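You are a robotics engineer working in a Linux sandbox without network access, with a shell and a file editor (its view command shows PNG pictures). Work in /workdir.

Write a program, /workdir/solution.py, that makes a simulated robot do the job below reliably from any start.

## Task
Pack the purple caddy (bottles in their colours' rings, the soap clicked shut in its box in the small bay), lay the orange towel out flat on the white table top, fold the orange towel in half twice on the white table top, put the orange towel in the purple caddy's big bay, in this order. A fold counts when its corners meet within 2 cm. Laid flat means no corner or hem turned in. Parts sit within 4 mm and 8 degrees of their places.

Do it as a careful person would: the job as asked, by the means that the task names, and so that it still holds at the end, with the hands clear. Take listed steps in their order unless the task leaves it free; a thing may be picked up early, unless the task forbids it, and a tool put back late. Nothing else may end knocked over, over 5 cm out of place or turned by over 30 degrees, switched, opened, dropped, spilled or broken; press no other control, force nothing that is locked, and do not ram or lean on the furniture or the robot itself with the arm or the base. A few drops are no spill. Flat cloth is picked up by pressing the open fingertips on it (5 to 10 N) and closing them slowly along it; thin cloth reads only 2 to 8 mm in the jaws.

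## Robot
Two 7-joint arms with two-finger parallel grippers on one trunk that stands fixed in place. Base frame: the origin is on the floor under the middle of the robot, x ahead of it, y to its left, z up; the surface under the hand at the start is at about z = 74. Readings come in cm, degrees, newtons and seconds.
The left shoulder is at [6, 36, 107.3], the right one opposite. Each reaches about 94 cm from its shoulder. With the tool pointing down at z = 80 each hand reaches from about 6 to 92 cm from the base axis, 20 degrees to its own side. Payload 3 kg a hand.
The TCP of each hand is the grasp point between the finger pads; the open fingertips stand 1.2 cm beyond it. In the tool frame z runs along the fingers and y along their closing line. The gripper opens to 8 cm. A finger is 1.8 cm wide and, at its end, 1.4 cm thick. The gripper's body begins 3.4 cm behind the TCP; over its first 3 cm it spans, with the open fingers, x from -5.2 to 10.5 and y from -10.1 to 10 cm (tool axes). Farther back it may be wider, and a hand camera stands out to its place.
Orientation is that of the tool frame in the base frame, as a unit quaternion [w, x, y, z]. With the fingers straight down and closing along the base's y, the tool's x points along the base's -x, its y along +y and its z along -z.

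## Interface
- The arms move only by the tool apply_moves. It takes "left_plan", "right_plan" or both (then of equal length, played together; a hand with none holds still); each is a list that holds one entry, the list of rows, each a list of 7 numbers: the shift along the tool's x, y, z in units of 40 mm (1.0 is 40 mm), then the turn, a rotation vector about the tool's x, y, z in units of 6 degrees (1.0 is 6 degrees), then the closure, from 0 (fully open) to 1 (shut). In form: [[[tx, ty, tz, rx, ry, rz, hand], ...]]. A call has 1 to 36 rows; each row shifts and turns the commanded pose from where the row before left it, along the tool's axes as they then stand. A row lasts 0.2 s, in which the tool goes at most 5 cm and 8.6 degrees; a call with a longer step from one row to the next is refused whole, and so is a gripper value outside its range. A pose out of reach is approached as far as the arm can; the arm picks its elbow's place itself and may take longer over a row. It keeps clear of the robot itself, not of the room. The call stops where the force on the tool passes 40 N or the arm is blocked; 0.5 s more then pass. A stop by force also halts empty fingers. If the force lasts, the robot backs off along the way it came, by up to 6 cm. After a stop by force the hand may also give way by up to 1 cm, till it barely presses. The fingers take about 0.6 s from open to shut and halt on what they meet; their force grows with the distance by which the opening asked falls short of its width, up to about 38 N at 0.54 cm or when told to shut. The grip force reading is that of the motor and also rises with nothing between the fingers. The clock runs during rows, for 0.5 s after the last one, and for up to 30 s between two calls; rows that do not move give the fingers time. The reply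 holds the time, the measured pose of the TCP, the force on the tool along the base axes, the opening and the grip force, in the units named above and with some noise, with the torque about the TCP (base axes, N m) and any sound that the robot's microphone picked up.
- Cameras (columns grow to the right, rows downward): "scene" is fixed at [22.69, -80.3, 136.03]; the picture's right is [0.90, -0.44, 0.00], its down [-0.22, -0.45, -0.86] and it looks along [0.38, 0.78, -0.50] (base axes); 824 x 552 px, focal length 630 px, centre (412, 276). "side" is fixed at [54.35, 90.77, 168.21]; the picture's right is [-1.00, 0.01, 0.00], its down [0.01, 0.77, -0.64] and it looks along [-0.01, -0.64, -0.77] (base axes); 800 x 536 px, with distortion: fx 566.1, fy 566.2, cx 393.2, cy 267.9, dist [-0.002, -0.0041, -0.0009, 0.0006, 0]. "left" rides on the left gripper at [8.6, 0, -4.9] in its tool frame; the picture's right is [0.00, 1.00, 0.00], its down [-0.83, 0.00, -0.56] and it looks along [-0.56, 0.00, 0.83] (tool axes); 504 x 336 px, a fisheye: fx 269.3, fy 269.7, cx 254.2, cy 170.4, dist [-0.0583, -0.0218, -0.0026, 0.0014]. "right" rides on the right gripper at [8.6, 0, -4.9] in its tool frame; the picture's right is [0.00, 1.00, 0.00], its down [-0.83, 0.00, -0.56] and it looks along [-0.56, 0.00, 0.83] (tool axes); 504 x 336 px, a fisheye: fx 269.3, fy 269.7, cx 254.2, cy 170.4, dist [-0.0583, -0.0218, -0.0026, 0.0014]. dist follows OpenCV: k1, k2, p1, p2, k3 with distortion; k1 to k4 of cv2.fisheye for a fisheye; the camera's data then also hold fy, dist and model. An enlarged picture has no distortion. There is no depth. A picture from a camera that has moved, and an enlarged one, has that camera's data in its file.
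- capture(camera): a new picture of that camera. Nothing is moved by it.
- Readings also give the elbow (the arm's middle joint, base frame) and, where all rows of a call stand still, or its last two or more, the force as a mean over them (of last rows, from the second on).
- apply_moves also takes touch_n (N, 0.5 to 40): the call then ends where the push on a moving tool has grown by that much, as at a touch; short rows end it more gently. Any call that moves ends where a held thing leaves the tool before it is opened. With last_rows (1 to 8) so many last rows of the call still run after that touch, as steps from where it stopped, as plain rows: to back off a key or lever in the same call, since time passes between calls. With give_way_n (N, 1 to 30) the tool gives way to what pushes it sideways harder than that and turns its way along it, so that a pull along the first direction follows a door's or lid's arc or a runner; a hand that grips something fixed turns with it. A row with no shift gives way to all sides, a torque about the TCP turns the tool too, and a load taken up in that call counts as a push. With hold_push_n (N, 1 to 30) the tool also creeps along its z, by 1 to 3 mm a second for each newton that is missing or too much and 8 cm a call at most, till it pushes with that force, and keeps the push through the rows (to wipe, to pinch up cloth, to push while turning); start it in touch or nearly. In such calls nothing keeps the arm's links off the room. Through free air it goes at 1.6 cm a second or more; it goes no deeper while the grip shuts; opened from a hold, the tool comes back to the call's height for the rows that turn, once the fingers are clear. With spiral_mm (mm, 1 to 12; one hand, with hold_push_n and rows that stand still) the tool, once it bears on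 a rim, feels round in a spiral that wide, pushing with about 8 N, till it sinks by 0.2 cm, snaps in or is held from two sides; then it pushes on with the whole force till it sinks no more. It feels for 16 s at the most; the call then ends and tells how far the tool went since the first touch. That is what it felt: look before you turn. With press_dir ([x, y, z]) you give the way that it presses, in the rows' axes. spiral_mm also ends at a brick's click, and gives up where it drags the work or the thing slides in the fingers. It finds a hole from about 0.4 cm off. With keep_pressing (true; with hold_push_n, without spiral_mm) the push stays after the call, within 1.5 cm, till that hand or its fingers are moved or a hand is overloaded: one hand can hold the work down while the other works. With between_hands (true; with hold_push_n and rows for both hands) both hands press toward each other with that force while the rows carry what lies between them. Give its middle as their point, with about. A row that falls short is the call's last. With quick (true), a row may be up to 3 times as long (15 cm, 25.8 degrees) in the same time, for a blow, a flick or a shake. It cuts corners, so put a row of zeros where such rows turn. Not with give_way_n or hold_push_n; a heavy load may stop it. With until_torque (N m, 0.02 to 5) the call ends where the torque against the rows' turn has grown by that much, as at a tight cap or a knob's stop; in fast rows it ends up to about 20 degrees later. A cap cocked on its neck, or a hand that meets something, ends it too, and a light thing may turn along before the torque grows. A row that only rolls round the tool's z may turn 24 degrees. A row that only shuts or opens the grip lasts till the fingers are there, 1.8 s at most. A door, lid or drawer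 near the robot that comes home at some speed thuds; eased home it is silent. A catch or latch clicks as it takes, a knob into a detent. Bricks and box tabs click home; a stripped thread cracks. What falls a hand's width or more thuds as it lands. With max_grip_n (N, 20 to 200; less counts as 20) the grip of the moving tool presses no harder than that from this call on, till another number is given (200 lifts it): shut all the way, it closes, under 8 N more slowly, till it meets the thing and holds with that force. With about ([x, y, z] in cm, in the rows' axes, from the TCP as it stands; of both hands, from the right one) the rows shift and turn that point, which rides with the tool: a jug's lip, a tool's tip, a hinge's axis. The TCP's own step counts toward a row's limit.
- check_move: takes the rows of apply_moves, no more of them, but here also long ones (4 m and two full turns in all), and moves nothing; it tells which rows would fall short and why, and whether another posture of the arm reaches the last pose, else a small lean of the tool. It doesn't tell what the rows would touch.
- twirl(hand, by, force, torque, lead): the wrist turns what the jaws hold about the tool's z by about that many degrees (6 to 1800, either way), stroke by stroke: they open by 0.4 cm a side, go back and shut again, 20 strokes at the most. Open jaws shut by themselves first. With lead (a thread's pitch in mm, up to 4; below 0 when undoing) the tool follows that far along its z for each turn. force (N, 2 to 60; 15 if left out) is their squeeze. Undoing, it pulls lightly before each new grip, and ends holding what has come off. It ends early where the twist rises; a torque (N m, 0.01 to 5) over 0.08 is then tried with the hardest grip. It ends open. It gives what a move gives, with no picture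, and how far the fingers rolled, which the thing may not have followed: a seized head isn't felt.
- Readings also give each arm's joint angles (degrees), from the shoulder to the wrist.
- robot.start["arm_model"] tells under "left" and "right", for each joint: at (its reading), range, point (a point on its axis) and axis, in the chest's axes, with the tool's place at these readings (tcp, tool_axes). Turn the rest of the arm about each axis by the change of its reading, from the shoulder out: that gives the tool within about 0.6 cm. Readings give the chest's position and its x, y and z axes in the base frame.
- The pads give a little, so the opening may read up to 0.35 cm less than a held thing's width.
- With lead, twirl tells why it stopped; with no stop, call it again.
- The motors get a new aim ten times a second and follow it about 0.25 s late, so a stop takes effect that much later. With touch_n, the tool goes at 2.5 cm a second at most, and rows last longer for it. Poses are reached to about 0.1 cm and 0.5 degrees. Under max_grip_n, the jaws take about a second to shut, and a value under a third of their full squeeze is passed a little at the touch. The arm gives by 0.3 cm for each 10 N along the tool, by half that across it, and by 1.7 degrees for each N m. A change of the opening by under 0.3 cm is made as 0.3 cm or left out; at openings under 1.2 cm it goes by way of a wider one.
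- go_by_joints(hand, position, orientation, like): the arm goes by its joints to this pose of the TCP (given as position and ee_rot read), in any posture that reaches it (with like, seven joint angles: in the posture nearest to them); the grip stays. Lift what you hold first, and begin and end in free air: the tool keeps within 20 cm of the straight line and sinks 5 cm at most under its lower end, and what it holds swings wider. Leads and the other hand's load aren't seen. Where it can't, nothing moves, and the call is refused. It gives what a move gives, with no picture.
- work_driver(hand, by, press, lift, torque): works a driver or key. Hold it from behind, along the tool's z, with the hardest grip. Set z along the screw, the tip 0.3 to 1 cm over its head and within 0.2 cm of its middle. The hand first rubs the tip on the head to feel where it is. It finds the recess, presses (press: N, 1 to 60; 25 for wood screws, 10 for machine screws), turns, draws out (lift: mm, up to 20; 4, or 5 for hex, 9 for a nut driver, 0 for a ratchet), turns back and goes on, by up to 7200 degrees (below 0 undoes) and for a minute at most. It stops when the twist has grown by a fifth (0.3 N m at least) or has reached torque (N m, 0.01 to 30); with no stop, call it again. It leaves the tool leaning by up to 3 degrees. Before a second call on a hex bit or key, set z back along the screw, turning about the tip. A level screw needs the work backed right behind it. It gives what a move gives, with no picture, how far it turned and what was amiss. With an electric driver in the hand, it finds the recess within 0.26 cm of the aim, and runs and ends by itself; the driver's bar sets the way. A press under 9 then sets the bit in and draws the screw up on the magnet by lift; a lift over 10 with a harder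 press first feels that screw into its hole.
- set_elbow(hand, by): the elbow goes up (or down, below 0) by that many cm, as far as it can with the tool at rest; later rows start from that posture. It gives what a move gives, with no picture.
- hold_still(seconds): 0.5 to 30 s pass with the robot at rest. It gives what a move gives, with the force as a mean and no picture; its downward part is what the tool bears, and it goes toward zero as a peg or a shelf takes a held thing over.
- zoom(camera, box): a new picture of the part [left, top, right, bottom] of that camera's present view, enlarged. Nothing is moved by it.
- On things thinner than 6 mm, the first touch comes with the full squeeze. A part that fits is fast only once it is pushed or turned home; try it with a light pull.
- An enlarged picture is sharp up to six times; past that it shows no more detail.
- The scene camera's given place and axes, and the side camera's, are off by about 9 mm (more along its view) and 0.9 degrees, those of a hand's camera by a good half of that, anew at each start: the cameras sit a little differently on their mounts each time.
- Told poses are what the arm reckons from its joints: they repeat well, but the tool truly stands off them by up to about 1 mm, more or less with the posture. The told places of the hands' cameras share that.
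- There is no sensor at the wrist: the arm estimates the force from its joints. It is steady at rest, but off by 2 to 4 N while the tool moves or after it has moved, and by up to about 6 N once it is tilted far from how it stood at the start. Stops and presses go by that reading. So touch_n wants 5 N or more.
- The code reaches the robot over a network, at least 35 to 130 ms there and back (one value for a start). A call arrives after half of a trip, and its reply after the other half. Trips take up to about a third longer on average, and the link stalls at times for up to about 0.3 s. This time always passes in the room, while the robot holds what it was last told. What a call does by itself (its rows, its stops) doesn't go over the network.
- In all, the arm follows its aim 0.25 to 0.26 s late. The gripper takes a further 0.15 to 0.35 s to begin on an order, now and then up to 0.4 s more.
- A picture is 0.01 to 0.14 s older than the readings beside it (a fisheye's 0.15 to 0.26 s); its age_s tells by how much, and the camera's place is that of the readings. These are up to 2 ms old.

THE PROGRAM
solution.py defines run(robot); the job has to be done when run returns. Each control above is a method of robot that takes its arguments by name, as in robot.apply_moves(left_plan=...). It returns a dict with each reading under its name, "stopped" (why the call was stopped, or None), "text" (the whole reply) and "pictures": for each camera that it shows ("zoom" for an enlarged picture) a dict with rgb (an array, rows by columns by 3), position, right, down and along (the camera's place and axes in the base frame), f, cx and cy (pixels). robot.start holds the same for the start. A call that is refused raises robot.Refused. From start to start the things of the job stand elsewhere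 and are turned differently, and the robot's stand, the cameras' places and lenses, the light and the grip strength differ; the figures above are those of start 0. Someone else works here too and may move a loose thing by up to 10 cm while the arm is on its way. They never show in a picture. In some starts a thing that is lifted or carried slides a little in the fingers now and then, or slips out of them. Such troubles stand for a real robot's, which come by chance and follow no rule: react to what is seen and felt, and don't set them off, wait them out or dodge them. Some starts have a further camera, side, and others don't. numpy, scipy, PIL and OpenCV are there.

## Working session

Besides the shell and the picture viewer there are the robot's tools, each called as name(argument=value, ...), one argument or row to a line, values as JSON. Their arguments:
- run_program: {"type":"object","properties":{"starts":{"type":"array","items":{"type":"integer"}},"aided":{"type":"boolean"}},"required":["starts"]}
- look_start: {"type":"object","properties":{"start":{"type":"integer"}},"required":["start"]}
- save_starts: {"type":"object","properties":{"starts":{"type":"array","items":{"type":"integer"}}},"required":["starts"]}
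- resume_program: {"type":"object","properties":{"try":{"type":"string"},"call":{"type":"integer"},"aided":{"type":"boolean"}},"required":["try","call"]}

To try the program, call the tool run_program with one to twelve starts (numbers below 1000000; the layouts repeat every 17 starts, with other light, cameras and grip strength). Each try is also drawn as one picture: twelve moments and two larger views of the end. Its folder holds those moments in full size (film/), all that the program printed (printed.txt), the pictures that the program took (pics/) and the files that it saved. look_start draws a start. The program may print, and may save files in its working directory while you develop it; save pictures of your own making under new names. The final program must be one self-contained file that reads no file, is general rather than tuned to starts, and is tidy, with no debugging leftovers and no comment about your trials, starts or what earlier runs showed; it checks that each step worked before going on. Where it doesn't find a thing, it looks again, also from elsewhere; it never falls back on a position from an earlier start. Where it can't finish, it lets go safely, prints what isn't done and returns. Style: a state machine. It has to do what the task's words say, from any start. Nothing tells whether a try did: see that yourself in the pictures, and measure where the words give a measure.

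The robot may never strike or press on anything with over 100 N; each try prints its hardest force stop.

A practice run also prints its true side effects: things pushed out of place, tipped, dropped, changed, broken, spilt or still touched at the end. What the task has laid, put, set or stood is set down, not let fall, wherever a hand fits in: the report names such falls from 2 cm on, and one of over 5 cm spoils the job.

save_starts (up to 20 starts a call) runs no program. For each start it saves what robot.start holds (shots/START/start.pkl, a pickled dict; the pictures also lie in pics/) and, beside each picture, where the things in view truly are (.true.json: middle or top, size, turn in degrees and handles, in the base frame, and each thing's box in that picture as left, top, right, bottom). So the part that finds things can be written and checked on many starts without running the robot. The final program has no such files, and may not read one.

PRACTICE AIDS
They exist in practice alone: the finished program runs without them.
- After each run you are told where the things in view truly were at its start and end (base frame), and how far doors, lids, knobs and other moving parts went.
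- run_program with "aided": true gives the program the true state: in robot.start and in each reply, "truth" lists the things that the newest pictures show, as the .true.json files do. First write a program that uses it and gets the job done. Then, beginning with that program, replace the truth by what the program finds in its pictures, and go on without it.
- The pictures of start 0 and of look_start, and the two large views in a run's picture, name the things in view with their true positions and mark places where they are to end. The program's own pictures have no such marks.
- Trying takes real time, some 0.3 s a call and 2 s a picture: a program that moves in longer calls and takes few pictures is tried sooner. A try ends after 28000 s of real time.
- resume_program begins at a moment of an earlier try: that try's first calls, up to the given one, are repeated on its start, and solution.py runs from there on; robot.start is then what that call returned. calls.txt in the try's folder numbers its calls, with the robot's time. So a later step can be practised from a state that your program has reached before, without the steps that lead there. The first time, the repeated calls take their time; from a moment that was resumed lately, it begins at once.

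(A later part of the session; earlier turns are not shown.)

```bash
cd /workdir && cat dev/survey.py dev/packing.py dev/x_run.py dev/dbg.py
```

```text
# ------------------------------------------------------------- looking round

class Survey:
    """Finds the table and what is on it with the cameras on the hands."""

    def __init__(self, rig, world, hands):
        self.rig, self.world, self.hands = rig, world, hands

    def overview(self, hand, x, y):
        self.hands.travel(hand, Pose(np.array([x, y, 112.0]), 0.0, np.array([-12.0, 0.0])))
        return self.rig.look(hand)

    def sweep(self, hand, y):
        return [self.overview(hand, x, y) for x in (43.0, 63.0)]

    def find_caddy(self, views):
        """Notes the caddy, the way round that it stands and which ring is where."""
        world, best = self.world, 0.3
        for caddy, _ in candidates(views, [CADDY], world.low, world.high)[:2]:
            for flip in (0.0, 180.0):
                caddy = caddy.nudged(np.r_[np.zeros(5), flip])
                for places in (RING_PLACES, RING_PLACES[::-1]):
                    rings = {bottle.colour: place for bottle, place in zip(BOTTLES, places)}
                    shown = np.mean([max(ring_at(view, colour, caddy.place(place + UP * RING_HEIGHT), 2.0)[1]
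                                         for view in views) for colour, place in rings.items()])
                    log('  caddy', caddy.p, caddy.yaw, 'rings', shown)  # DBG
                    if shown > best:
                        best, world.caddy, world.rings = shown, caddy, rings
        return world.caddy is not None

    def find_loose(self, views, makes):
        """Notes where these things stand; returns those that the views do not show."""
        world = self.world
        for make in makes:
            world.loose.pop(make.name, None)
        for colour in {make.colour for make in makes}:
            wanted = [make for make in makes if make.colour == colour]
            found = candidates(views, wanted, world.low, world.high, world.lookalikes(wanted[0]))[:len(wanted)]
            if len(found) == len(wanted):
                found.sort(key=lambda entry: -unevenness(entry[1], entry[0]))
                log('  found', colour, [(thing.p, thing.yaw, unevenness(view, thing)) for thing, view in found])  # DBG
                for make, (thing, _) in zip(wanted, found):
                    world.loose[make.name] = make.standing(thing.p, thing.yaw)
        return [make for make in makes if make.name not in world.loose]

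    def find_towel(self, views):
        """Notes the room that the towel takes up."""
        charts = [Chart(view, self.world.low, self.world.high, 0.4, UP * (TABLE_Z + 1.5)) for view in views]
        patches = [(chart, part) for chart in charts for part in chart.parts(chart.mask("orange"), 5.0, 60.0)[:1]]
        whole = [(chart, part) for chart, part in patches if not (chart.grown(part, 1.0) & ~chart.seen).any()]
        if patches:
            border = np.vstack([chart.border(part) for chart, part in (whole[:1] or patches)])
            core = (border + border.mean(axis=0)) / 2
            self.world.towel = [np.array([at(xy, TABLE_Z + z) for xy in ring]) for ring, z in ((border, 4.5), (core, 9.5))]

    def circle(self, hand, middle):
        """Views of a place from three sides."""
        self.hands.take_turn(hand)
        spoke, views = middle[:2] - SHOULDER[hand][:2], []
        middle = SHOULDER[hand][:2] + unit(spoke) * np.clip(norm(spoke), 42.0, 66.0)
        for yaw, shift, z in ((75.0, -7.0, 96.0), (-85.0, 2.0, 102.0), (-170.0, -3.0, 95.0)):
            xy = np.minimum(middle + [0.0, shift], [np.inf, self.world.high[1] - 12.0])
            self.hands.travel(hand, Pose(at(xy, z), heading(spoke) + SIDE[hand] * yaw))
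            views.append(self.rig.look(hand))
        return views

    def calibrate(self, hand, views, middle):
        """Views the place from several sides to learn how the camera sits on the hand; returns the things refitted."""
        world = self.world
        views += self.circle(hand, middle)
        things = [world.caddy] + list(world.loose.values())
        sightings = {thing: [outline for view in views for outline in outlines(view, thing, 3.0, world.lookalikes(thing))[:1]]
                     for thing in things}
        self.rig.mounts[hand], things, misfit = calibrated({thing: seen for thing, seen in sightings.items() if seen})
        for view in views:
            view.remount(self.rig.mounts[hand])
        log('mount', hand, self.rig.mounts[hand], 'misfit', misfit, [len(s) for s in sightings.values()])  # DBG
        if misfit > 0.08:
            raise Setback(f"the views of the {hand} camera do not agree")
        return {thing.name: thing for thing in things}

    def first_look(self):
        rig, world = self.rig, self.world
        lanes = {"left": rig.aim["left"].p[1] - 8.0, "right": rig.aim["right"].p[1] - 15.0}
        views = {hand: self.sweep(hand, lanes[hand]) for hand in HANDS}
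        for shift in (-20.0, -40.0, None):
            if self.find_caddy(views["right"] + views["left"]):
                break
            if shift is None:
                raise Setback("the caddy is not to be seen")
            views["right"] += self.sweep("right", max(lanes["right"] + shift, -65.0))
        world.low, world.high = table_round(views["left"] + views["right"], world.caddy)
        makes = BOTTLES + [SOAP, BOX, LID]
        if self.find_loose(views["left"] + views["right"], makes):
            self.search(makes)
        self.find_towel(views["right"] + views["left"])
        world.caddy = self.calibrate("right", views["right"], world.caddy.place([-10.0, 0.0, 0.0]))[CADDY.name]
        middle = np.mean([thing.p for thing in world.loose.values()], axis=0)
        found = self.calibrate("left", views["left"], middle)
        world.loose.update({name: thing for name, thing in found.items() if name in world.loose})
        world.low, world.high = table_round(views["left"] + views["right"], world.caddy)
        log('table', world.low - world.caddy.p[:2], world.high - world.caddy.p[:2], world.rings)  # DBG

    def search(self, makes):
        """Looks over the table, lane by lane, till all these things are found."""
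        world, views = self.world, []
        for hand, y in (("left", world.high[1] - 20.0), ("right", world.caddy.p[1] + 22.0),
                        ("left", world.high[1] - 32.0), ("right", world.caddy.p[1])):
            self.hands.take_turn(hand)
            views += self.sweep(hand, y)
            missing = self.find_loose(views, makes)
            if not missing:
                return
        raise Setback("not to be seen: " + ", ".join(make.name for make in missing))

    def both_lanes(self):
        """Views of the whole table."""
        views = []
        lanes = {"left": self.world.high[1] - 22.0, "right": self.world.caddy.p[1] + 14.0}
        for hand in sorted(HANDS, key=self.hands.parked):
            self.hands.take_turn(hand)
            views += self.sweep(hand, lanes[hand])
        return views

    def refit(self, thing, views, reach, hiders=()):
        """The thing where these views agree that it stands, within reach of its last place; None if they don't."""
        hiders = self.world.lookalikes(thing) + list(hiders)
        seen = [outline for view in views for outline in outlines(view, thing, reach, hiders)[:1]]
        found, misfit = fitted(thing, seen) if len(seen) > 1 else (None, np.inf)
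        log('   refit', thing.name, len(seen), misfit, found and found.p - thing.p)  # DBG
        return found if misfit < 0.1 + norm(thing.size) / 600.0 else None

    def stray(self, thing, views):
        """Looks for a thing that has left its place and may have fallen over."""
        world, hiders = self.world, self.world.lookalikes(thing)
        patches = []
        for view in views:
            chart = Chart(view, world.low, world.high, 0.3, UP * (TABLE_Z + 2.0))
            for other in hiders:
                chart.seen &= ~chart.inside(chart.cast(other.hull))
            patches += [(part.sum(), chart.xy[part].mean(axis=0)) for part in chart.parts(chart.mask(thing.colour), 3.0, 6.0)[:3]]
        tried = []
        for _, centre in sorted(patches, key=lambda patch: -patch[0]):
            if len(tried) < 3 and all(norm(centre - other) > 6.0 for other in tried):
                tried.append(centre)
                hand = min(HANDS, key=lambda h: abs(norm(centre - SHOULDER[h][:2]) - 45.0))
                found = fitted_however_it_lies(thing, centre, self.circle(hand, centre), hiders)
                if found is not None:
                    return found
        raise Setback(f"the {thing.name} is not to be seen on the table")

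    def inspect_caddy(self):
        """Views of the caddy's small bays, to which its pose is fitted anew."""
        world = self.world
        views = self.circle("right", world.caddy.place([-12.0, 0.0, 0.0]))
        caddy = self.refit(world.caddy, views, 2.5, world.things())
        report(self.rig, caddy, 'inspected')  # DBG
        if caddy is None:
            raise Setback("the caddy is not where it was")
        world.caddy = caddy
        return views

    def review(self):
        """Looks the table over again and notes where everything has come to lie."""
        world, views = self.world, self.both_lanes()
        caddy = self.refit(world.caddy, views, 12.0)
        if caddy is None and self.find_caddy(views):
            caddy = self.refit(world.caddy, views, 3.0)
        world.caddy = caddy or world.caddy
        self.find_towel(views)
        found = {name: self.refit(thing.on_table(), views, 6.0) for name, thing in world.loose.items()}
        world.loose.update({name: thing for name, thing in found.items() if thing is not None})
        for name in [name for name, thing in found.items() if thing is None]:
            thing = world.loose[name]
            in_place = name != LID.name and world.off_place(thing, views) < 1.0
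            world.loose[name] = world.goal(thing) if in_place else self.stray(thing, views)


# ------------------------------------------------------------------ packing

# The lid fits too closely to be set straight down. It goes on corner first and draws the box into line as it levels.
# Each stage: where that corner is, along, across and above its seat, and how much higher the next corners are.
LID_CORNER = np.array([4.1, 2.5, 0.0])
LID_STAGES = ((0.3, 0.3, 1.3, 1.0), (0.3, 0.3, 0.0, 1.0), (0.3, 0.3, 0.0, 1.0), (0.05, 0.05, 0.0, 0.95), (0.0, 0.0, 0.05, 0.6),
              (-0.4, 0.0, 0.05, 0.55), (-0.4, -0.4, 0.05, 0.55), (-0.6, -0.4, 0.05, 0.45), (-0.6, -0.7, 0.05, 0.4),
              (-0.8, -0.7, 0.05, 0.3), (-0.8, -0.95, 0.05, 0.2), (-0.9, -1.05, 0.1, 0.0))


class Packing:
    """The steps that fill the caddy."""

    def __init__(self, rig, world, hands):
        self.rig, self.world, self.hands = rig, world, hands
        self.lid_turn = 0.0           # which corner of the lid goes first

    def plan_for(self, thing):
        world = self.world
        plan = world.transfer(thing, world.goal(thing))
        if plan is None:
            box_blocked = thing.name in (SOAP.name, LID.name) and world.can_take(thing)
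            self.hands.drag(world.loose[BOX.name] if box_blocked else thing)
            raise Setback(f"there was no room to move the {thing.name}")
        return plan

    def fetch(self, name):
        """Gets a loose thing into a hand that can put it in its place, by way of stops on the table where needed.
        Returns that hand and its pose at the place."""
        world, hands = self.world, self.hands
        for _ in range(5):
            plan = hands.take(name, self.plan_for)
            if norm(plan.goal.p - world.goal(plan.goal).p) < 0.1:
                return plan.hand, plan.put
            hands.lower(plan.hand, plan.put, 6.0)
            world.loose[name] = hands.release(plan.hand)
        raise Setback(f"the {name} does not get nearer to its place")

    def lookouts(self, hand, pose, lead):
        """Poses beside this one from which the load's place shows; first those within reach, over the table and over low ground."""
        world, load = self.world, self.hands.loads[hand]
        ahead, aside = (at(unit(pose.R[:2, k]), 0.0) for k in (0, 1))
        shifts = [-lead * ahead] + [side * (load.thing.size[1] + 2.0) * aside - 0.5 * lead * ahead for side in (-1, 1)]
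        obstacles = world.obstacles()

        def drawbacks(hover):
            inside = min((hover.p[:2] - world.low).min(), (world.high - hover.p[:2]).min())
            return (reach_margin(hand, hover.raised(5.0)) < 0.5, inside < 4.5,
                    max(obstacles.ground(load.at(hover).hull, 1.5).max(), TABLE_Z + 5.0))
        return sorted((pose.moved(shift) for shift in shifts), key=drawbacks)

    def sight_place(self, hand, pose, lead, find):
        """Hovers beside the load's place and has `find` note where that is now; returns the pose there."""
        hands, load = self.hands, self.hands.loads[hand]
        for choice, margin in ((0, 1.8), (1, 1.8), (0, 6.0)):
            hands.carry(hand, self.lookouts(hand, pose, lead)[choice], margin)
            before = self.world.goal(load.thing)
            if find(self.rig.look(hand), load.at(self.rig.pose(hand))):
                goal = self.world.goal(load.thing)
                pose = load.pose_for(goal, pose)
                if norm(goal.p - before.p) < 1.0:
                    return pose
        raise Setback(f"the place for the {load.thing.name} is not where it was")

    def find_ring(self, view, bottle):
        world = self.world
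        top = world.goal(bottle).p + UP * RING_HEIGHT
        found, shown = ring_at(view, bottle.colour, top, 1.0)
        log('   ring', found - top, shown)  # DBG
        if shown > 0.4:
            world.caddy = world.caddy.nudged(np.r_[found - top, np.zeros(3)])
            report(self.rig, world.caddy, 'by ring')  # DBG
        return shown > 0.4

    def find_box(self, view, load=None):
        found = self.world.follow(view, BOX.name, 12.0, load)
        report(self.rig, found, 'as target')  # DBG
        return found is not None

    def insert(self, hand, pose, lift=0.0):
        """Lowers the load into its place and lets go of it there."""
        name = self.hands.loads[hand].thing.name
        high = self.hands.lower(hand, pose)
        log('   stays high by', high)  # DBG
        if high > 1.4:
            raise Setback(f"the {name} does not go into its place")
        self.rig.go({hand: self.rig.aim[hand].raised(lift)})
        self.world.loose[name] = self.hands.release(hand)

    def confirm(self, thing, view, tolerance):
        if self.world.off_place(thing, [view]) > tolerance:
            raise Setback(f"the {thing.name} is not in its place")

    def arrived(self, name):
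        thing = self.world.loose[name]
        return thing.R[2, 2] > 0.99 and norm(thing.p - self.world.goal(thing).p) < 0.7

    def bottle(self, bottle):
        world = self.world
        if not self.arrived(bottle.name):
            hand, pose = self.fetch(bottle.name)
            self.insert(hand, self.sight_place(hand, pose, 4.8, self.find_ring))
            self.confirm(bottle, self.rig.look(hand), 1.3)
        del world.loose[bottle.name]
        world.packed[bottle.name] = bottle

    def soap(self):
        world = self.world
        if not self.arrived(SOAP.name):
            hand, pose = self.fetch(SOAP.name)
            self.insert(hand, self.sight_place(hand, pose, 3.0, self.find_box), 0.15)
            view = self.rig.look(hand)
            self.find_box(view)
            self.confirm(SOAP, view, 0.8)
        del world.loose[SOAP.name]
        world.loose[BOX.name] = replace(world.loose[BOX.name], cap=FILLED_BOX.cap)

    def lid(self):
        rig, world, hands = self.rig, self.world, self.hands
        hand, pose = self.fetch(LID.name)
        pose = self.sight_place(hand, pose, 3.0, self.find_box)
        hands.carry(hand, pose)
        self.lid_turn += 180.0
        seat, load = world.goal(LID).nudged(np.r_[np.zeros(5), self.lid_turn]), hands.loads[hand]
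        path = []
        for *shift, rise in LID_STAGES:
            R = seat.R @ turn(np.degrees([-rise / 2 / LID_CORNER[1], rise / 2 / LID_CORNER[0], 0.0]))
            path.append(load.pose_for(replace(seat, p=seat.place(LID_CORNER + shift) - R @ LID_CORNER, R=R), pose))
        rig.go({hand: path[0]})
        rig.settle(hand, path[0])
        rig.sounds = ""
        stopped = rig.move({hand: path[1:]}, 0.17, touch_n=16.0) or not rig.move({hand: rig.aim[hand].raised(-0.9)}, 0.2, touch_n=6.0)
        high = rig.pose(hand).p[2] - pose.p[2]
        st(rig, f'hooked, high {high:.2f}', [hand])  # DBG
        hands.check_grip(hand, LID.size[1], LID.name)
        if stopped or abs(high) > 0.22:
            raise Setback("the lid does not go down on the box")
        lid = hands.release(hand)
        world.loose[BOX.name] = SHUT_BOX.standing(at(lid.p, TABLE_Z), lid.yaw)

    def click(self):
        """Presses on the lid till it is heard to snap."""
        rig, world, hands = self.rig, self.world, self.hands
        for force in (26.0, 35.0):
            box = world.loose[BOX.name]
            hand, top = hands.poke(box)
            if world.follow(rig.look(hand), BOX.name, 12.0) is None or norm(world.loose[BOX.name].p - box.p) > 1.0:
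                raise Setback("the soap box is not where it was")
            rig.opening[hand] = 1.0
            rig.go({hand: [top.raised(4.0), top.raised(1.2)]}, 2.0)
            rig.move({hand: top.raised(-1.9)}, 0.2, touch_n=force)
            st(rig, 'pressed', [hand])  # DBG
            rig.go({hand: top.raised(6.0)})
            rig.opening[hand] = FULL_OPENING
            if "snap" in rig.sounds or "click" in rig.sounds:
                return
        raise Setback("the lid was not heard to click")

    def box(self):
        self.insert(*self.fetch(BOX.name))

    def check(self, views, tolerance):
        """Tells whether the soap box sits in its bay, and notes as loose a bottle that is not in its ring."""
        world = self.world
        for bottle in BOTTLES:
            if world.off_place(bottle, views) > 1.0:
                world.loose[bottle.name] = world.goal(world.packed.pop(bottle.name))
                raise Setback(f"the {bottle.name} is not in its ring")
        off = world.off_place(SHUT_BOX, views)
        log('   true box', true_of(self.rig, BOX.name) and true_of(self.rig, BOX.name)['centre'], 'goal', world.goal(BOX).p)  # DBG
        if off > 1.5:
            raise Setback("the soap box is not in its bay")
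        if off < tolerance:
            del world.loose[BOX.name]
            world.packed[BOX.name] = SHUT_BOX
        return off < tolerance

def run(robot):
    rig, world = Rig(robot), World()
    hands = Hands(rig, world); survey = Survey(rig, world, hands); packing = Packing(rig, world, hands)
    survey.first_look()
    rig.state['truth'] = robot.start.get('truth')
    for t in [world.caddy] + list(world.loose.values()): report(rig, t, 'survey')
    def box():
        for tol in (0.28, 0.35, 0.45):
            packing.box()
            if packing.check(survey.inspect_caddy(), tol): return
        raise Setback('box off')
    steps = [lambda: packing.bottle(BOTTLES[0]), lambda: packing.bottle(BOTTLES[1]), packing.soap, packing.lid, packing.click, box]
    fails, recover = 0, False
    while steps and fails < 4:
        try:
            if recover:
                for h in HANDS: hands.let_go(h)
                survey.review(); recover = False
                T = truth(rig)
                for t in [world.caddy] + list(world.loose.values()): report(rig, t, 'review')
            steps[0](); steps.pop(0)
        except Setback as e:
            fails += 1; recover = True
            st(rig, 'SETBACK ' + str(e), [h for h in HANDS if not hands.parked(h)])
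            log('    truth', {k[:9]: (v.get('centre'), v.get('tilt')) for k, v in truth(rig).items() if 'tilt' in v})
    if not steps:
        for h in HANDS: hands.park(h)
        log('ALL DONE')
    print('done' if not steps else 'FAILED', fails)

# ---- development helpers
import time as _time, pickle as _pickle
_T0 = _time.time()
def log(*a):
    print('[%4.0f]' % (_time.time() - _T0), *[_r(x) for x in a], flush=True, file=_LOG)
_LOG = open('log.txt', 'a') if __name__ != 'lib' else None
def _r(x):
    if isinstance(x, np.ndarray): return np.round(x, 2).tolist()
    if isinstance(x, (list, tuple)): return [_r(y) for y in x]
    return round(float(x), 2) if isinstance(x, (float, np.floating)) else x
def truth(rig, cam='scene'):
    r = rig.robot.capture(camera=cam)
    return {t['name']: t for t in r.get('truth', [])}
def st(rig, tag, hands=HANDS):
    log(tag, rig.state['time_s'], *[f"{h[0]} {rig.state[h+'_position']} F{rig.state[h+'_force']} w{rig.width(h)} J{np.round(rig.state[h+'_joint angles']).astype(int).tolist()}" for h in hands], rig.sounds, rig.state.get('stopped') and rig.state['stopped'][:90])
_NAMES = {'red bottle': 'rinse bottle', 'green bottle': 'shampoo bottle', 'soap': 'soap bar', 'soap box': 'soap box', 'lid': 'soap box lid', 'caddy': 'bath caddy'}
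def true_of(rig, name):
    return {t['name']: t for t in rig.state.get('truth') or []}.get(_NAMES.get(name, name))
def report(rig, thing, tag):
    t = thing and true_of(rig, thing.name)
    if not t: return
    c = thing.place(UP * t['size'][2] / 2)
    log('   error', thing.name, tag, c - t['centre'], 'yaw', 0. if thing.round else wrap(thing.yaw - t['yaw'] - 90 * (thing.name == 'caddy'), 180.), 'true tilt', t.get('tilt'), 'at', t['centre'])
```

```bash
cd /workdir && cat dev/plan.py dev/hands.py
```

```text
# ---------------------------------------------------------------- planning

def lattice(*axes):
    return np.stack(np.meshgrid(*axes, indexing="ij"), axis=-1).reshape(-1, len(axes))


HAND_BODY = np.vstack([lattice([-3.4, 0.0, 3.4], np.linspace(-10.3, 10.3, 13), [-3.4]),
                       lattice(np.linspace(-5.4, 10.7, 10), [-2.0, 0.0, 2.0], [-3.4]),
                       lattice([-5.5, 0.0, 5.5], [-5.5, 0.0, 5.5], [-9.0, -15.0, -21.0, -27.0])])


def hand_points(pose, opening):
    """Points over the hand and the wrist."""
    fingers = [lattice([-0.9, 0.9], [side * (opening / 2 + y) for side in (-1, 1) for y in (0.0, thick)], [z])
               for z, thick in ((TIP, 1.4), (-1.0, 2.0), (-3.0, 3.0))]
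    return np.vstack([HAND_BODY] + fingers) @ pose.R.T + pose.p


class Obstacles:
    """Upright prisms round the given clouds of points, the table under them and the room to its left."""

    def __init__(self, clouds, left_edge):
        self.extents = np.array([(cloud[:, :2] @ BEARINGS).max(axis=0) for cloud in clouds])
        self.tops = np.array([cloud[:, 2].max() for cloud in clouds])
        self.left_edge = left_edge

    def beside(self, points):
        """How far each point is from each prism, as seen from above."""
        return ((points[:, :2] @ BEARINGS)[:, None] - self.extents).max(axis=2)

    def ground(self, points, radius):
        """The greatest height of anything within that radius of each point."""
        return np.where(self.beside(points) < radius, self.tops, TABLE_Z).max(axis=1)

    def clearance(self, points):
        gap = np.maximum(self.beside(points), points[:, 2:] - self.tops).min()
        return min(gap, points[:, 2].min() - TABLE_Z + 0.6, self.left_edge + 3.5 - points[:, 1].max())


PITCHES = (0.0, -10.0, 10.0, -20.0, 20.0, -30.0, 30.0, -40.0)
RIGHTING_PITCHES = (0.0, -20.0, 20.0, -40.0, -70.0, -80.0)
PLAY_TO_TAKE, PLAY_TO_LEAVE = 1.7, 1.1       # how much wider than a thing the jaws are opened


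def grip_width(thing, pose):
    """How wide the thing is between the fingers of a hand in this pose."""
    part = thing.cap if (pose.p - thing.p) @ thing.R[:, 2] > thing.size[2] else thing.body
    return np.ptp(part[:, 1])


def holds(hand, thing, pitch):
    """The poses of the tool round the thing that have this pitch against its axis."""
    point = thing.place(UP * (thing.hold if abs(pitch) < 45.0 else 6.0))
    for spin in np.arange(0.0, 360.0, 15.0 if thing.round else 180.0):
        R = thing.R @ turn_z(spin) @ turn([0.0, -pitch, 0.0]) @ FINGERS_DOWN
        inward = unit(R[:2, 2]) @ unit((SHOULDER[hand] - point)[:2])
        if abs(R[2, 1]) < 0.55 and R[2, 2] < (-0.1 if inward > 0.6 else -0.7):
            yield unwound(hand, Pose.of(point, R))


def best_hold(hand, thing, pitch, play, obstacles):
    """The best pose of the hand round the thing with that pitch and its score, which is below zero if there is none."""
    best = (-1.0, None)
    for pose in holds(hand, thing, pitch):
        reach = min(reach_margin(hand, pose), reach_margin(hand, pose.at_height(92.0)), 4.0)
        if reach > 0.0:
            room = min(obstacles.clearance(hand_points(pose, grip_width(thing, pose) + play)) - 0.2, 1.5)
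            score = min(reach, 9.0 * room) + 0.1 * (reach + room)
            score = max(score - 0.002 * abs(wrist_roll(hand, pose)[0]) - 5.0 * abs(pose.R[2, 1]), 0.01)
            if room > 0.0 and score > best[0]:
                best = (score, pose)
    return best


@dataclass(frozen=True)
class Transfer:
    """How one hand takes a thing and sets it down as `goal`."""
    hand: str
    take: Pose
    put: Pose
    goal: Thing
    score: float


def best_transfer(thing, goal, round_thing, round_goal, pitches=PITCHES):
    """The best way for one hand to bring the thing to its goal, or None."""
    options = []
    for hand in HANDS:
        for pitch in pitches:
            takes, take = best_hold(hand, thing, pitch, PLAY_TO_TAKE, round_thing)
            puts, put = best_hold(hand, goal, pitch, PLAY_TO_LEAVE, round_goal) if takes > 0 else (-1.0, None)
            if puts > 0:
                score = min(takes, puts) + 0.1 * (takes + puts) - 0.06 * min(norm(take.lean), norm(put.lean))
                options.append(Transfer(hand, take, put, goal, score))
    return max(options, key=lambda option: option.score, default=None)


def arc(hand, start, end, count=6):
    """Poses from start to end that keep their distance from the shoulder."""
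    start, end = unwound(hand, start), unwound(hand, end)
    spokes = [(pose.p - SHOULDER[hand])[:2] for pose in (start, end)]
    poses = []
    for s in np.linspace(0.0, 1.0, count + 1):
        pose = start.toward(end, s)
        spoke = direction(np.interp(s, [0, 1], [heading(v) for v in spokes])) * np.interp(s, [0, 1], [norm(v) for v in spokes])
        poses.append(replace(pose, p=at(SHOULDER[hand][:2] + spoke, pose.p[2])))
    return poses


def cheapest_way(places, tolls, start, end):
    """The smoothed way over a grid of places from start to end on which length and tolls come to the least."""
    steps = np.hypot(*np.mgrid[-1:2, -1:2])
    first, last = (np.unravel_index(np.linalg.norm(places - xy, axis=2).argmin(), tolls.shape) for xy in (start, end))
    left = np.full(tolls.shape, 1e6)
    for _ in range(2 * sum(tolls.shape)):
        left[last] = 0.0
        left = np.minimum(left, ndimage.grey_erosion(left, structure=-steps, mode="nearest") + tolls)
    left, cells = np.pad(left, 1, constant_values=1e6), [first]
    while cells[-1] != last:
        i, j = cells[-1]
        ahead = np.where(steps > 0, left[i:i + 3, j:j + 3] + steps, np.inf)
        cells.append(tuple(np.add((i - 1, j - 1), np.unravel_index(ahead.argmin(), (3, 3)))))
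    way = np.array([start] + [places[cell] for cell in cells[1:-1]] + [end])
    way[1:-1] = ndimage.gaussian_filter1d(way, 1.0, axis=0, mode="nearest")[1:-1]
    return way


@dataclass(frozen=True)
class Load:
    """A thing in a hand, kept in the tool's frame."""
    thing: Thing

    @staticmethod
    def of(thing, pose):
        return Load(replace(thing, p=pose.R.T @ (thing.p - pose.p), R=pose.R.T @ thing.R))

    def at(self, pose):
        return replace(self.thing, p=pose.R @ self.thing.p + pose.p, R=pose.R @ self.thing.R)

    def pose_for(self, goal, near):
        """The tool pose close to `near` in which the thing lies as the goal does, or as its like."""
        spin = heading(goal.R.T @ self.at(near).R[:, 0])
        R = goal.R @ turn_z(spin if goal.round else 180.0 * round(spin / 180.0)) @ self.thing.R.T
        return Pose.of(goal.p - R @ self.thing.p, R)


# --------------------------------------------------------------- the hands

GATE = {h: Pose(np.array([30.0, 48.0 * SIDE[h], 110.0]), 10.0 * SIDE[h]) for h in HANDS}
PARK = {h: Pose(np.array([18.0, 70.0 * SIDE[h], 110.0]), 30.0 * SIDE[h]) for h in HANDS}
FREE_Z = 93.0                 # an empty hand passes over everything at this height


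class Hands:
    """Moves over the table, and taking and setting down rigid things."""

    def __init__(self, rig, world):
        self.rig, self.world = rig, world
        self.loads = {}               # hand: the thing that it holds

    def over_table(self, pose):
        """The nearest pose in which the hand can turn without passing the table's left edge."""
        return replace(pose, p=np.minimum(pose.p, [np.inf, self.world.high[1] - 9.0, np.inf]))

    def route(self, hand, goal):
        """Up, round and down to the goal."""
        start = self.rig.aim[hand]
        across = arc(hand, self.over_table(start), self.over_table(goal), 8)
        return [pose.at_height(max(pose.p[2], FREE_Z)) for pose in [start] + across + [goal]] + [goal]

    def travel(self, hand, goal):
        rig = self.rig
        if self.parked(hand):
            rig.go({hand: GATE[hand]})
        if abs(rig.arms[hand].posture(rig.aim[hand]) - rig.joints(hand)).max() > 60.0:
            rig.go({hand: self.route(hand, self.home(hand))})
            rig.untwist(hand)
        rig.go({hand: self.route(hand, goal)})

    def home(self, hand):
        """A pose high over the table's near side in which the arm is at ease."""
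        y = np.clip(self.rig.aim[hand].p[1], *sorted((SIDE[hand] * 5.0, SIDE[hand] * 45.0)))
        return Pose(np.array([45.0, min(y, self.world.high[1] - 18.0), 106.0]))

    def parked(self, hand):
        return norm(self.rig.aim[hand].p - PARK[hand].p) < 10.0

    def park(self, hand):
        if not self.parked(hand):
            self.travel(hand, GATE[hand])
            self.rig.go({hand: PARK[hand]})

    def take_turn(self, hand):
        self.park(OTHER[hand])

    def take(self, name, plan_for):
        """Grips the thing, following it if it has been moved; returns the transfer that it was taken for."""
        rig, world = self.rig, self.world
        for _ in range(5):
            thing = world.loose[name]
            plan = plan_for(thing)
            hand, load = plan.hand, Load.of(thing, plan.take)
            log('take', name, hand, 'score', plan.score, plan.take.p, plan.take.yaw, plan.take.lean, '->', plan.put.p, plan.put.yaw, plan.put.lean)  # DBG
            self.take_turn(hand)
            rig.opening[hand] = FULL_OPENING
            self.travel(hand, plan.take.at_height(max(thing.hull[:, 2].max() + 6.5, 86.0)))
            found = world.follow(rig.look(hand), name, 12.0)
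            report(rig, found, 'before the grip')  # DBG
            if found is None:
                raise Setback(f"the {name} is not where it was")
            in_place = norm(found.centre - thing.centre) < 1.0 and (thing.round or abs(wrap(found.yaw - thing.yaw, 180.0)) < 10.0)
            if in_place and self.grasp(hand, found, load.pose_for(found, plan.take)):
                self.loads[hand] = load
                del world.loose[name]
                return plan
            self.let_go(hand)
        raise Setback(f"the {name} does not let itself be taken")

    def grasp(self, hand, thing, pose):
        """Feels the open fingers down round the thing and shuts them; tells whether they hold it."""
        rig, width = self.rig, grip_width(thing, pose)
        rig.opening[hand] = width + PLAY_TO_TAKE
        rig.go({hand: pose.at_height(thing.hull[:, 2].max() + TIP + 1.0)})
        if rig.move({hand: pose}, 0.5, touch_n=8.0):
            st(rig, 'MISS met something', [hand])  # DBG
            return False
        rig.settle(hand, pose)
        rig.grip({hand: 0.0})
        st(rig, 'gripped' if abs(rig.width(hand) - width) < 0.4 else 'MISS', [hand])  # DBG
        return abs(rig.width(hand) - width) < 0.4

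    def check_grip(self, hand, width, name):
        if abs(self.rig.width(hand) - width) > 0.4:
            raise Setback(f"the jaws read {self.rig.width(hand):.1f} cm, not {width:.1f}, round the {name}")

    def carry(self, hand, goal, margin=1.8):
        """Lifts the load clear of all that is on its way and brings it to hover over the goal."""
        rig, load, width = self.rig, self.loads[hand], self.rig.width(hand)
        start, goal = rig.aim[hand], unwound(hand, goal)
        spin = goal.yaw - start.yaw
        ends = [self.over_table(pose) if abs(spin) > 15.0 else pose for pose in (start, goal)]
        way = self.world.low_way(hand, load.thing, ends[0].p[:2], ends[1].p[:2])
        shares = np.linspace(0.0, 1.0, max(len(way), 2 + int(abs(spin) / 7.0)))
        way = np.array([np.interp(shares, np.linspace(0.0, 1.0, len(way)), column) for column in way.T]).T
        poses = [start] + [replace(start.spun(s * spin), p=at(xy, start.p[2])) for s, xy in zip(shares, way)] + [goal]
        poses = [start] + [a.toward(b, s) for a, b in zip(poses, poses[1:])
                           for s in np.linspace(0.0, 1.0, 2 + int(norm(b.p[:2] - a.p[:2]) / 3.0 + norm(b.lean - a.lean) / 8.0))[1:]]
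        obstacles = self.world.obstacles()
        clouds = [np.vstack([hand_points(pose, width), load.at(pose).hull]) for pose in poses]
        height = margin + max(pose.p[2] + (obstacles.ground(cloud, 1.5) - cloud[:, 2]).max() for pose, cloud in zip(poses, clouds))
        log('   carry', len(poses), 'height', height - start.p[2])  # DBG
        rig.go({hand: [pose.at_height(height) for pose in poses]}, 2.5)
        self.check_grip(hand, width, load.thing.name)

    def lower(self, hand, pose, force=8.0, margin=1.8):
        """Carries the load over its place and feels it down; returns by how much it stayed too high."""
        rig, width = self.rig, self.rig.width(hand)
        self.carry(hand, pose, margin)
        rig.settle(hand, pose.at_height(rig.aim[hand].p[2]))
        for _ in range(3):
            rig.move({hand: rig.aim[hand].at_height(pose.p[2] - 0.4)}, 0.3, touch_n=force)
            st(rig, 'lowered', [hand])  # DBG
            if rig.pose(hand).p[2] - pose.p[2] < 0.9:
                break
        self.check_grip(hand, width, self.loads[hand].thing.name)
        return rig.pose(hand).p[2] - pose.p[2]

    def release(self, hand):
        """Opens the fingers and draws them up; returns the thing where it was left."""
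        rig = self.rig
        thing = self.loads.pop(hand).at(rig.pose(hand))
        rig.grip({hand: max(grip_width(thing, rig.pose(hand)), rig.width(hand)) + PLAY_TO_LEAVE})
        rig.go({hand: rig.aim[hand].at_height(max(thing.hull[:, 2].max() + 6.5, 86.0))}, 3.0)
        rig.opening[hand] = FULL_OPENING
        return thing

    def let_go(self, hand):
        """Sets down what the hand may still hold, on a free spot, and leaves the hand open and clear."""
        rig, world = self.rig, self.world
        if hand in self.loads:
            load = self.loads[hand]
            thing = load.at(rig.aim[hand])
            if rig.width(hand) > 1.5:
                spot = world.free_spots(thing, thing.centre)[0]
                pose = load.pose_for(thing.on_table(), rig.aim[hand]) if thing.R[2, 2] > 0.8 else rig.aim[hand]
                pose = pose.moved(at(spot - thing.centre, TABLE_Z - load.at(pose).hull[:, 2].min()))
                self.lower(hand, pose, 6.0, 3.0)
            world.loose[thing.name] = self.release(hand)
        elif rig.aim[hand].p[2] < FREE_Z:
            rig.grip({hand: rig.width(hand) + 1.0})
            rig.go({hand: rig.aim[hand].at_height(FREE_Z)}, 3.0)
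        rig.opening[hand] = FULL_OPENING

    def poke(self, thing):
        """Brings a hand over the thing; returns it and its pose with the fingertips on the thing's top."""
        obstacles, top = self.world.obstacles(thing.name), at(thing.centre, thing.hull[:, 2].max() + TIP)

        def ease(option):
            hand, pose = option
            room = min(reach_margin(hand, pose.raised(6.0)), obstacles.clearance(hand_points(pose, 1.0)), 1.5)
            return room - 0.5 * self.parked(hand) - 0.001 * abs(wrap(pose.yaw - self.rig.aim[hand].yaw))
        hand, pose = max(((hand, leaned_out(hand, top, thing.yaw + spin)) for hand in HANDS
                          for spin in np.arange(0.0, 360.0, 45.0)), key=lambda option: ease(option) - 0.1 * norm(option[1].lean))
        self.take_turn(hand)
        if norm(self.rig.aim[hand].p - pose.p) > 8.0 or abs(wrap(pose.yaw - self.rig.aim[hand].yaw)) > 10.0:
            self.travel(hand, pose.raised(6.0))
        return hand, pose

    def drag(self, thing):
        """Draws a thing that is hemmed in toward free room, with the fingertips pressed on its top."""
        rig = self.rig
        pull = 5.0 * unit(at(self.world.free_spots(thing, (thing.centre + HANDY) / 2)[0] - thing.centre, 0.0))
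        hand, pose = self.poke(thing)
        rig.opening[hand] = 1.0
        rig.go({hand: [pose.raised(5.0), pose.raised(2.0)]}, 1.0)
        if rig.move({hand: pose.raised(-2.0)}, 0.3, touch_n=6.0):
            rig.move({hand: [rig.aim[hand].raised(-0.1), rig.aim[hand].moved(pull - 0.1 * UP)]}, 0.4, touch_n=15.0)
```

```bash
cd /workdir && for s in 11 14 35 42 46 49 5 44; do echo "== $s"; grep -E "shown|placed|refit|true box|inspected|SETBACK|mount" runs/038_start$s/log.txt | cut -c1-190 | tail -22; done
```

```text
== 11
[  51] mount left [0.68, 0.42, 0.47, 0.03, -0.25, -0.38] misfit 0.06 [2, 4, 4, 5, 4, 5]
[  88]    shown red bottle [0.95]
[  88]    placed red bottle [27] 0.09 [0.3, 0.02, 0.0] 4.97
[ 123]    shown green bottle [0.96]
[ 123]    placed green bottle [26] 0.11 [0.3, 0.2, 0.0] 0.04
[ 158]    shown soap [0.95]
[ 158]    placed soap [48] 0.13 [-0.02, 0.14, 0.0] 0.73
[ 234]    refit caddy 3 0.2 [0.13, 0.02, 0.0]
[ 234] SETBACK the caddy is not where it was 323.9 r [47.97, -37.87, 94.95] F[1.5, 1.5, 1.0] w7.99 J[29, -12, -32, 150, -10, 41, -167] heard: snap None
[ 252]    refit caddy 4 0.08 [0.34, 0.09, 0.0]
[ 252]    refit soap box 2 0.2 [0.21, -0.59, 0.0]
[ 252]    shown soap box [0.99, 0.0, 0.94, 0.0]
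[ 252]    placed soap box [48, 24] 0.16 [-0.13, -0.45, 0.0] -0.24
[ 285]    refit caddy 3 0.15 [-0.16, -0.07, 0.0]
[ 285]    error caddy inspected [0.1, -0.01, 0.0] yaw 0.17 true tilt 0 at [53.0, -35.0, 76.9]
[ 285]    shown red bottle [0.97, 0.0, 0.93]
[ 286]    placed red bottle [27, 26] 0.13 [-0.72, -0.48, 0.0] -14.19
[ 286]    shown green bottle [0.99, 0.96, 0.98]
[ 286]    placed green bottle [15, 28, 26] 0.12 [-0.3, -0.11, 0.0] 8.4
[ 286]    shown soap box [0.0, 0.96, 0.99]
[ 286]    placed soap box [48, 38] 0.09 [0.12, 0.15, 0.0] 0.41
[ 286]    true box [36.7, -28.6, 76.3] goal [36.68, -28.81, 74.5]
== 14
[ 122]    placed green bottle [25] 0.1 [-0.7, -0.45, 0.0] -2.14
[ 134] SETBACK the left hand did not get to [47.3 39.9 82.6]: stopped in row 18 (left hand): the held thing left the tool; the commanded pose is now the measured one 177.5 l [49.84, 40.51, 8
[ 159]    refit caddy 4 0.04 [0.08, -0.06, 0.0]
[ 159]    refit soap box 3 0.04 [0.01, 0.02, 0.0]
[ 159]    refit lid 4 0.03 [0.04, 0.01, 0.0]
[ 159]    refit soap 4 0.02 [3.62, -0.34, 0.0]
[ 184]    shown soap [0.97]
[ 184]    placed soap [48] 0.19 [-0.06, -0.02, 0.0] -0.47
[ 258]    refit caddy 3 0.23 [0.02, -0.03, 0.0]
[ 258] SETBACK the caddy is not where it was 341.4 r [47.36, -31.86, 94.84] F[0.0, 0.0, 1.9] w8.0 J[9, -11, -3, 152, -1, 40, -173] heard: snap None
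[ 278]    refit caddy 4 0.07 [0.0, 0.0, 0.0]
[ 278]    refit soap box 2 0.17 [0.14, -0.73, 0.0]
[ 278]    shown soap box [1.0, 0.0, 0.98, 0.0]
[ 278]    placed soap box [48, 24] 0.14 [0.19, -0.61, 0.0] 0.6
[ 313]    refit caddy 3 0.23 [0.11, -0.02, 0.0]
[ 313] SETBACK the caddy is not where it was 419.0 r [47.24, -31.9, 94.56] F[1.5, 0.8, 1.8] w8.0 J[4, -11, 2, 152, 0, 39, -174] heard: snap None
[ 331]    refit caddy 4 0.07 [0.0, 0.03, 0.0]
[ 331]    refit soap box 2 0.17 [0.16, -0.35, 0.0]
[ 331]    shown soap box [1.0, 0.0, 0.99, 0.0]
[ 331]    placed soap box [48, 24] 0.14 [0.13, -0.17, 0.0] -0.35
[ 365]    refit caddy 3 0.23 [0.13, -0.03, 0.0]
[ 365] SETBACK the caddy is not where it was 498.4 r [47.21, -32.0, 94.47] F[0.1, 1.2, 1.0] w8.0 J[-2, -11, 8, 152, 2, 39, -176] heard: snap None
== 35
[ 150]    shown soap [0.96]
[ 150]    placed soap [48] 0.1 [0.07, -0.01, 0.0] 0.22
[ 228]    refit caddy 3 0.24 [0.33, 0.01, 0.0]
[ 228] SETBACK the caddy is not where it was 311.3 r [47.84, -43.23, 94.9] F[0.4, 0.4, -0.6] w8.0 J[1, -10, -11, 150, -3, 40, -171] heard: snap None
[ 247]    refit caddy 4 0.08 [0.22, 0.07, 0.0]
[ 247]    refit soap box 2 0.15 [0.16, -0.68, 0.0]
[ 247]    shown soap box [0.98, 0.0, 0.94, 0.0]
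[ 247]    placed soap box [48, 33] 0.12 [-0.18, -0.7, 0.0] -0.98
[ 280]    refit caddy 3 0.18 [0.16, 0.01, 0.0]
[ 280] SETBACK the caddy is not where it was 390.9 r [47.8, -43.25, 94.88] F[-0.2, 0.2, 0.2] w7.97 J[-3, -10, -7, 150, -2, 40, -173] heard: snap None
[ 297]    refit caddy 4 0.09 [0.0, 0.02, 0.0]
[ 297]    refit soap box 2 0.15 [0.17, -0.41, 0.0]
[ 297]    shown soap box [1.0, 0.0, 0.93, 0.0]
[ 297]    placed soap box [48, 32] 0.13 [0.02, -0.14, 0.0] -2.21
[ 328]    refit caddy 3 0.24 [0.15, -0.01, 0.0]
[ 328] SETBACK the caddy is not where it was 469.1 r [47.75, -43.2, 94.94] F[-0.5, 0.5, -1.3] w7.97 J[-2, -10, -8, 150, -2, 40, -173] heard: snap None
[ 350]    refit caddy 4 0.09 [0.02, 0.04, 0.0]
[ 350]    refit soap box 2 0.14 [0.15, -0.51, 0.0]
[ 350]    shown soap box [1.0, 0.0, 0.93, 0.0]
[ 350]    placed soap box [48, 33] 0.14 [0.01, -0.28, 0.0] -1.69
[ 384]    refit caddy 3 0.21 [0.18, -0.03, 0.0]
[ 384] SETBACK the caddy is not where it was 549.4 r [47.87, -43.11, 94.97] F[0.0, 0.8, -1.8] w7.97 J[-1, -10, -8, 150, -2, 40, -172] heard: snap None
== 42
[ 290] SETBACK the caddy is not where it was 390.9 r [50.96, -38.0, 95.06] F[-0.6, 0.9, -0.7] w8.01 J[16, -6, -18, 145, -3, 41, -172] heard: snap None
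[ 311]    refit caddy 4 0.07 [0.08, 0.02, 0.0]
[ 312]    refit soap box 3 0.12 [0.16, -0.03, 0.0]
[ 312]    shown soap box [0.98, 1.0, 0.91, 0.0]
[ 312]    placed soap box [48, 24, 32] 0.12 [-0.01, 0.12, 0.0] -0.13
[ 343]    refit caddy 3 0.16 [0.09, -0.07, 0.0]
[ 343]    error caddy inspected [0.14, -0.03, 0.0] yaw -0.24 true tilt 0 at [63.0, -35.0, 76.9]
[ 343]    shown red bottle [0.91, 0.0, 0.97]
[ 343]    placed red bottle [27, 17, 27] 0.24 [-0.69, -0.34, 0.0] -25.6
[ 343]    shown green bottle [0.88, 0.89, 0.97]
[ 343]    placed green bottle [36, 30, 27] 0.13 [-0.23, -0.09, 0.0] -2.68
[ 343]    shown soap box [0.0, 1.0, 0.99]
[ 343]    placed soap box [48, 48] 0.08 [-0.15, 0.35, 0.0] -0.76
[ 343]    true box [46.7, -28.5, 76.3] goal [46.76, -28.72, 74.5]
[ 381]    refit caddy 3 0.23 [0.13, -0.02, 0.0]
[ 381] SETBACK the caddy is not where it was 517.0 r [51.04, -38.02, 94.93] F[0.2, 1.0, 0.0] w8.01 J[17, -6, -20, 145, -3, 41, -171] heard: snap None
[ 405]    refit caddy 4 0.07 [-0.1, 0.07, 0.0]
[ 405]    refit soap box 3 0.12 [0.2, -0.06, 0.0]
[ 405]    shown soap box [1.0, 1.0, 0.93, 0.0]
[ 405]    placed soap box [48, 24, 48] 0.1 [0.16, 0.06, 0.0] -0.5
[ 436]    refit caddy 3 0.23 [0.15, -0.12, 0.0]
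[ 436] SETBACK the caddy is not where it was 593.4 r [50.9, -38.01, 94.99] F[-0.5, 2.2, -0.5] w8.01 J[17, -6, -20, 145, -3, 40, -172] heard: snap None
== 46
[  91]    placed red bottle [26] 0.09 [0.49, 0.34, 0.0] -10.13
[ 126]    shown green bottle [0.99]
[ 126]    placed green bottle [25] 0.11 [0.56, 0.59, 0.0] -13.5
[ 149]    shown soap [0.96]
[ 149]    placed soap [48] 0.19 [0.12, 0.08, 0.0] 1.43
[ 216]    refit caddy 3 0.25 [0.52, 0.05, 0.0]
[ 216] SETBACK the caddy is not where it was 292.8 r [50.89, -37.98, 94.95] F[0.8, 1.4, 0.9] w7.98 J[14, -6, -17, 145, -2, 41, -172] heard: snap None
[ 234]    refit caddy 4 0.09 [0.3, -0.07, 0.0]
[ 234]    refit soap box 4 0.17 [0.17, -0.43, 0.0]
[ 235]    shown soap box [0.99, 1.0, 0.91, 0.0]
[ 235]    placed soap box [48, 32, 32, 12] 0.14 [-0.14, -0.29, 0.0] -1.31
[ 245] SETBACK the soap box is not where it was 342.6 r [46.8, -28.64, 86.78] F[0.8, 1.2, 0.5] w7.98 J[-22, 1, 32, 154, -2, 25, 102] heard: snap None
[ 266]    refit caddy 4 0.08 [-0.02, 0.01, 0.0]
[ 266]    refit soap box 4 0.18 [-0.04, -0.45, 0.0]
[ 266]    shown soap box [1.0, 1.0, 0.94, 0.0]
[ 266]    placed soap box [48, 33, 31, 12] 0.15 [-0.06, -0.21, 0.0] -1.24
[ 274] SETBACK the soap box is not where it was 388.1 r [46.83, -28.71, 86.74] F[0.9, 1.0, -0.4] w7.98 J[-32, 2, 42, 154, -2, 25, 102] heard: snap None
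[ 292]    refit caddy 4 0.1 [0.01, 0.02, 0.0]
[ 292]    refit soap box 4 0.16 [0.01, -0.4, 0.0]
[ 292]    shown soap box [0.99, 1.0, 0.93, 0.0]
[ 292]    placed soap box [48, 32, 32, 12] 0.14 [-0.08, -0.31, 0.0] -0.86
[ 301] SETBACK the soap box is not where it was 433.2 r [46.77, -28.68, 86.72] F[0.0, 0.6, 0.5] w7.98 J[-44, 2, 54, 154, -4, 25, 104] heard: snap None
== 49
[ 265]    shown red bottle [0.94, 0.0, 0.0, 0.0]
[ 265]    placed red bottle [27] 0.1 [-0.31, -1.52, 0.0] 4.78
[ 315]    refit caddy 2 0.22 [-0.04, -0.03, 0.0]
[ 315] SETBACK the caddy is not where it was 440.3 r [47.65, -44.33, 95.03] F[1.2, 0.1, 0.4] w7.95 J[16, -11, -28, 150, -8, 41, -168] heard: snap None
[ 332]    refit caddy 4 0.08 [0.02, 0.0, 0.0]
[ 332]    refit red bottle 1 inf None
[ 332]    refit soap box 2 0.18 [0.08, -0.76, 0.0]
[ 332]    shown red bottle [0.92, 0.0, 0.0, 0.0]
[ 332]    placed red bottle [27] 0.1 [-0.25, -1.63, 0.0] 4.66
[ 346]    shown soap box [1.0, 0.0, 0.0, 0.0]
[ 346]    placed soap box [48, 20] 0.15 [0.1, -0.6, 0.0] -0.25
[ 386]    refit caddy 2 0.24 [-0.06, 0.02, 0.0]
[ 386] SETBACK the caddy is not where it was 548.0 r [47.65, -44.34, 95.04] F[-0.6, 0.3, 0.3] w7.95 J[16, -11, -28, 150, -8, 40, -168] heard: snap None
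[ 403]    refit caddy 4 0.07 [-0.03, 0.05, 0.0]
[ 403]    refit red bottle 1 inf None
[ 403]    refit soap box 2 0.18 [0.08, -0.46, 0.0]
[ 403]    shown red bottle [0.96, 0.0, 0.0, 0.0]
[ 403]    placed red bottle [27] 0.1 [-0.24, -1.57, 0.0] -1.97
[ 419]    shown soap box [1.0, 0.0, 0.0, 0.0]
[ 419]    placed soap box [48, 20] 0.15 [0.14, -0.34, 0.0] -0.04
[ 452]    refit caddy 2 0.23 [-0.05, -0.1, 0.0]
[ 452] SETBACK the caddy is not where it was 654.8 r [47.66, -44.21, 95.02] F[0.5, 0.2, 0.2] w7.95 J[16, -11, -28, 150, -8, 40, -168] heard: snap None
== 5
[ 244]    shown soap box [1.0, 0.0, 0.94, 0.0]
[ 244]    placed soap box [48, 34] 0.12 [-0.06, -0.22, 0.0] 0.67
[ 244]    shown red bottle [0.9, 0.0, 0.0, 0.0]
[ 244]    placed red bottle [26, 24] 0.17 [-0.49, -1.49, 0.0] -13.12
[ 293]    refit caddy 3 0.15 [0.05, -0.16, 0.0]
[ 293]    error caddy inspected [0.02, -0.11, 0.0] yaw 0.27 true tilt 0 at [58.0, -40.0, 76.9]
[ 293]    shown red bottle [0.98, 0.0, 0.92]
[ 293]    placed red bottle [27, 11, 26] 0.2 [-0.48, -0.44, 0.0] -0.17
[ 293]    shown green bottle [0.97, 0.94, 0.93]
[ 293]    placed green bottle [28, 30, 27] 0.13 [-0.14, 0.11, 0.0] 8.48
[ 293]    shown soap box [0.0, 0.96, 0.97]
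[ 293]    placed soap box [48, 48] 0.11 [-0.04, 0.49, 0.0] 1.06
[ 293]    true box [41.6, -33.6, 76.3] goal [41.59, -33.94, 74.5]
[ 326]    refit caddy 3 0.15 [0.0, 0.03, 0.0]
[ 326]    error caddy inspected [0.02, -0.08, 0.0] yaw 0.16 true tilt 0 at [58.0, -40.0, 76.9]
[ 326]    shown red bottle [0.99, 0.0, 0.93]
[ 326]    placed red bottle [27, 11, 26] 0.19 [-0.4, -0.47, 0.0] -0.29
[ 326]    shown green bottle [0.99, 0.95, 0.94]
[ 326]    placed green bottle [28, 31, 26] 0.13 [-0.12, 0.07, 0.0] 8.33
[ 326]    shown soap box [0.0, 0.95, 0.98]
[ 326]    placed soap box [48, 48] 0.11 [0.07, 0.07, 0.0] 0.88
[ 326]    true box [41.7, -33.9, 76.3] goal [41.6, -33.88, 74.5]
== 44
[ 191]    refit caddy 4 0.06 [0.21, 0.11, 0.0]
[ 191]    refit soap box 2 0.04 [-0.01, -0.04, 0.0]
[ 191]    refit lid 2 0.03 [0.0, -0.02, 0.0]
[ 191]    refit soap 4 0.03 [-0.0, -0.02, 0.0]
[ 191]    refit green bottle 2 0.09 [-0.18, 3.68, 0.0]
[ 221]    shown green bottle [0.99]
[ 221]    placed green bottle [27] 0.09 [0.28, -0.13, 0.0] 0.34
[ 243]    shown soap [0.97]
[ 243]    placed soap [48] 0.16 [-0.05, 0.38, 0.0] -0.18
[ 332]    refit caddy 3 0.15 [0.14, 0.08, 0.0]
[ 332]    error caddy inspected [0.08, -0.02, 0.0] yaw -0.11 true tilt 0 at [48.0, -50.0, 76.9]
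[ 332]    shown red bottle [0.95, 0.0, 0.97]
[ 332]    placed red bottle [27, 27] 0.11 [-1.02, -0.15, 0.0] 2.32
[ 332] SETBACK the red bottle is not in its ring 450.6 r [44.03, -56.82, 95.05] F[-0.1, 0.8, -0.2] w7.97 J[1, -10, -30, 148, -8, 40, -168] heard: snap None
[ 353]    refit caddy 4 0.09 [0.05, -0.04, 0.0]
[ 353]    refit soap box 2 0.16 [0.08, -0.6, 0.0]
[ 353]    refit red bottle 1 inf None
[ 353]    shown soap box [1.0, 0.0, 0.0, 0.0]
[ 353]    placed soap box [48, 23] 0.13 [-0.11, -0.45, 0.0] -0.8
[ 353]    shown red bottle [0.89, 0.0, 0.0, 0.0]
[ 353]    placed red bottle [27] 0.16 [-0.17, -1.74, 0.0] 3.23
[ 375] SETBACK the soap box is not where it was 516.3 r [31.7, -43.66, 86.68] F[0.1, -1.0, -0.5] w7.97 J[-70, -51, 77, 174, 72, 52, 28] heard: snap None
```

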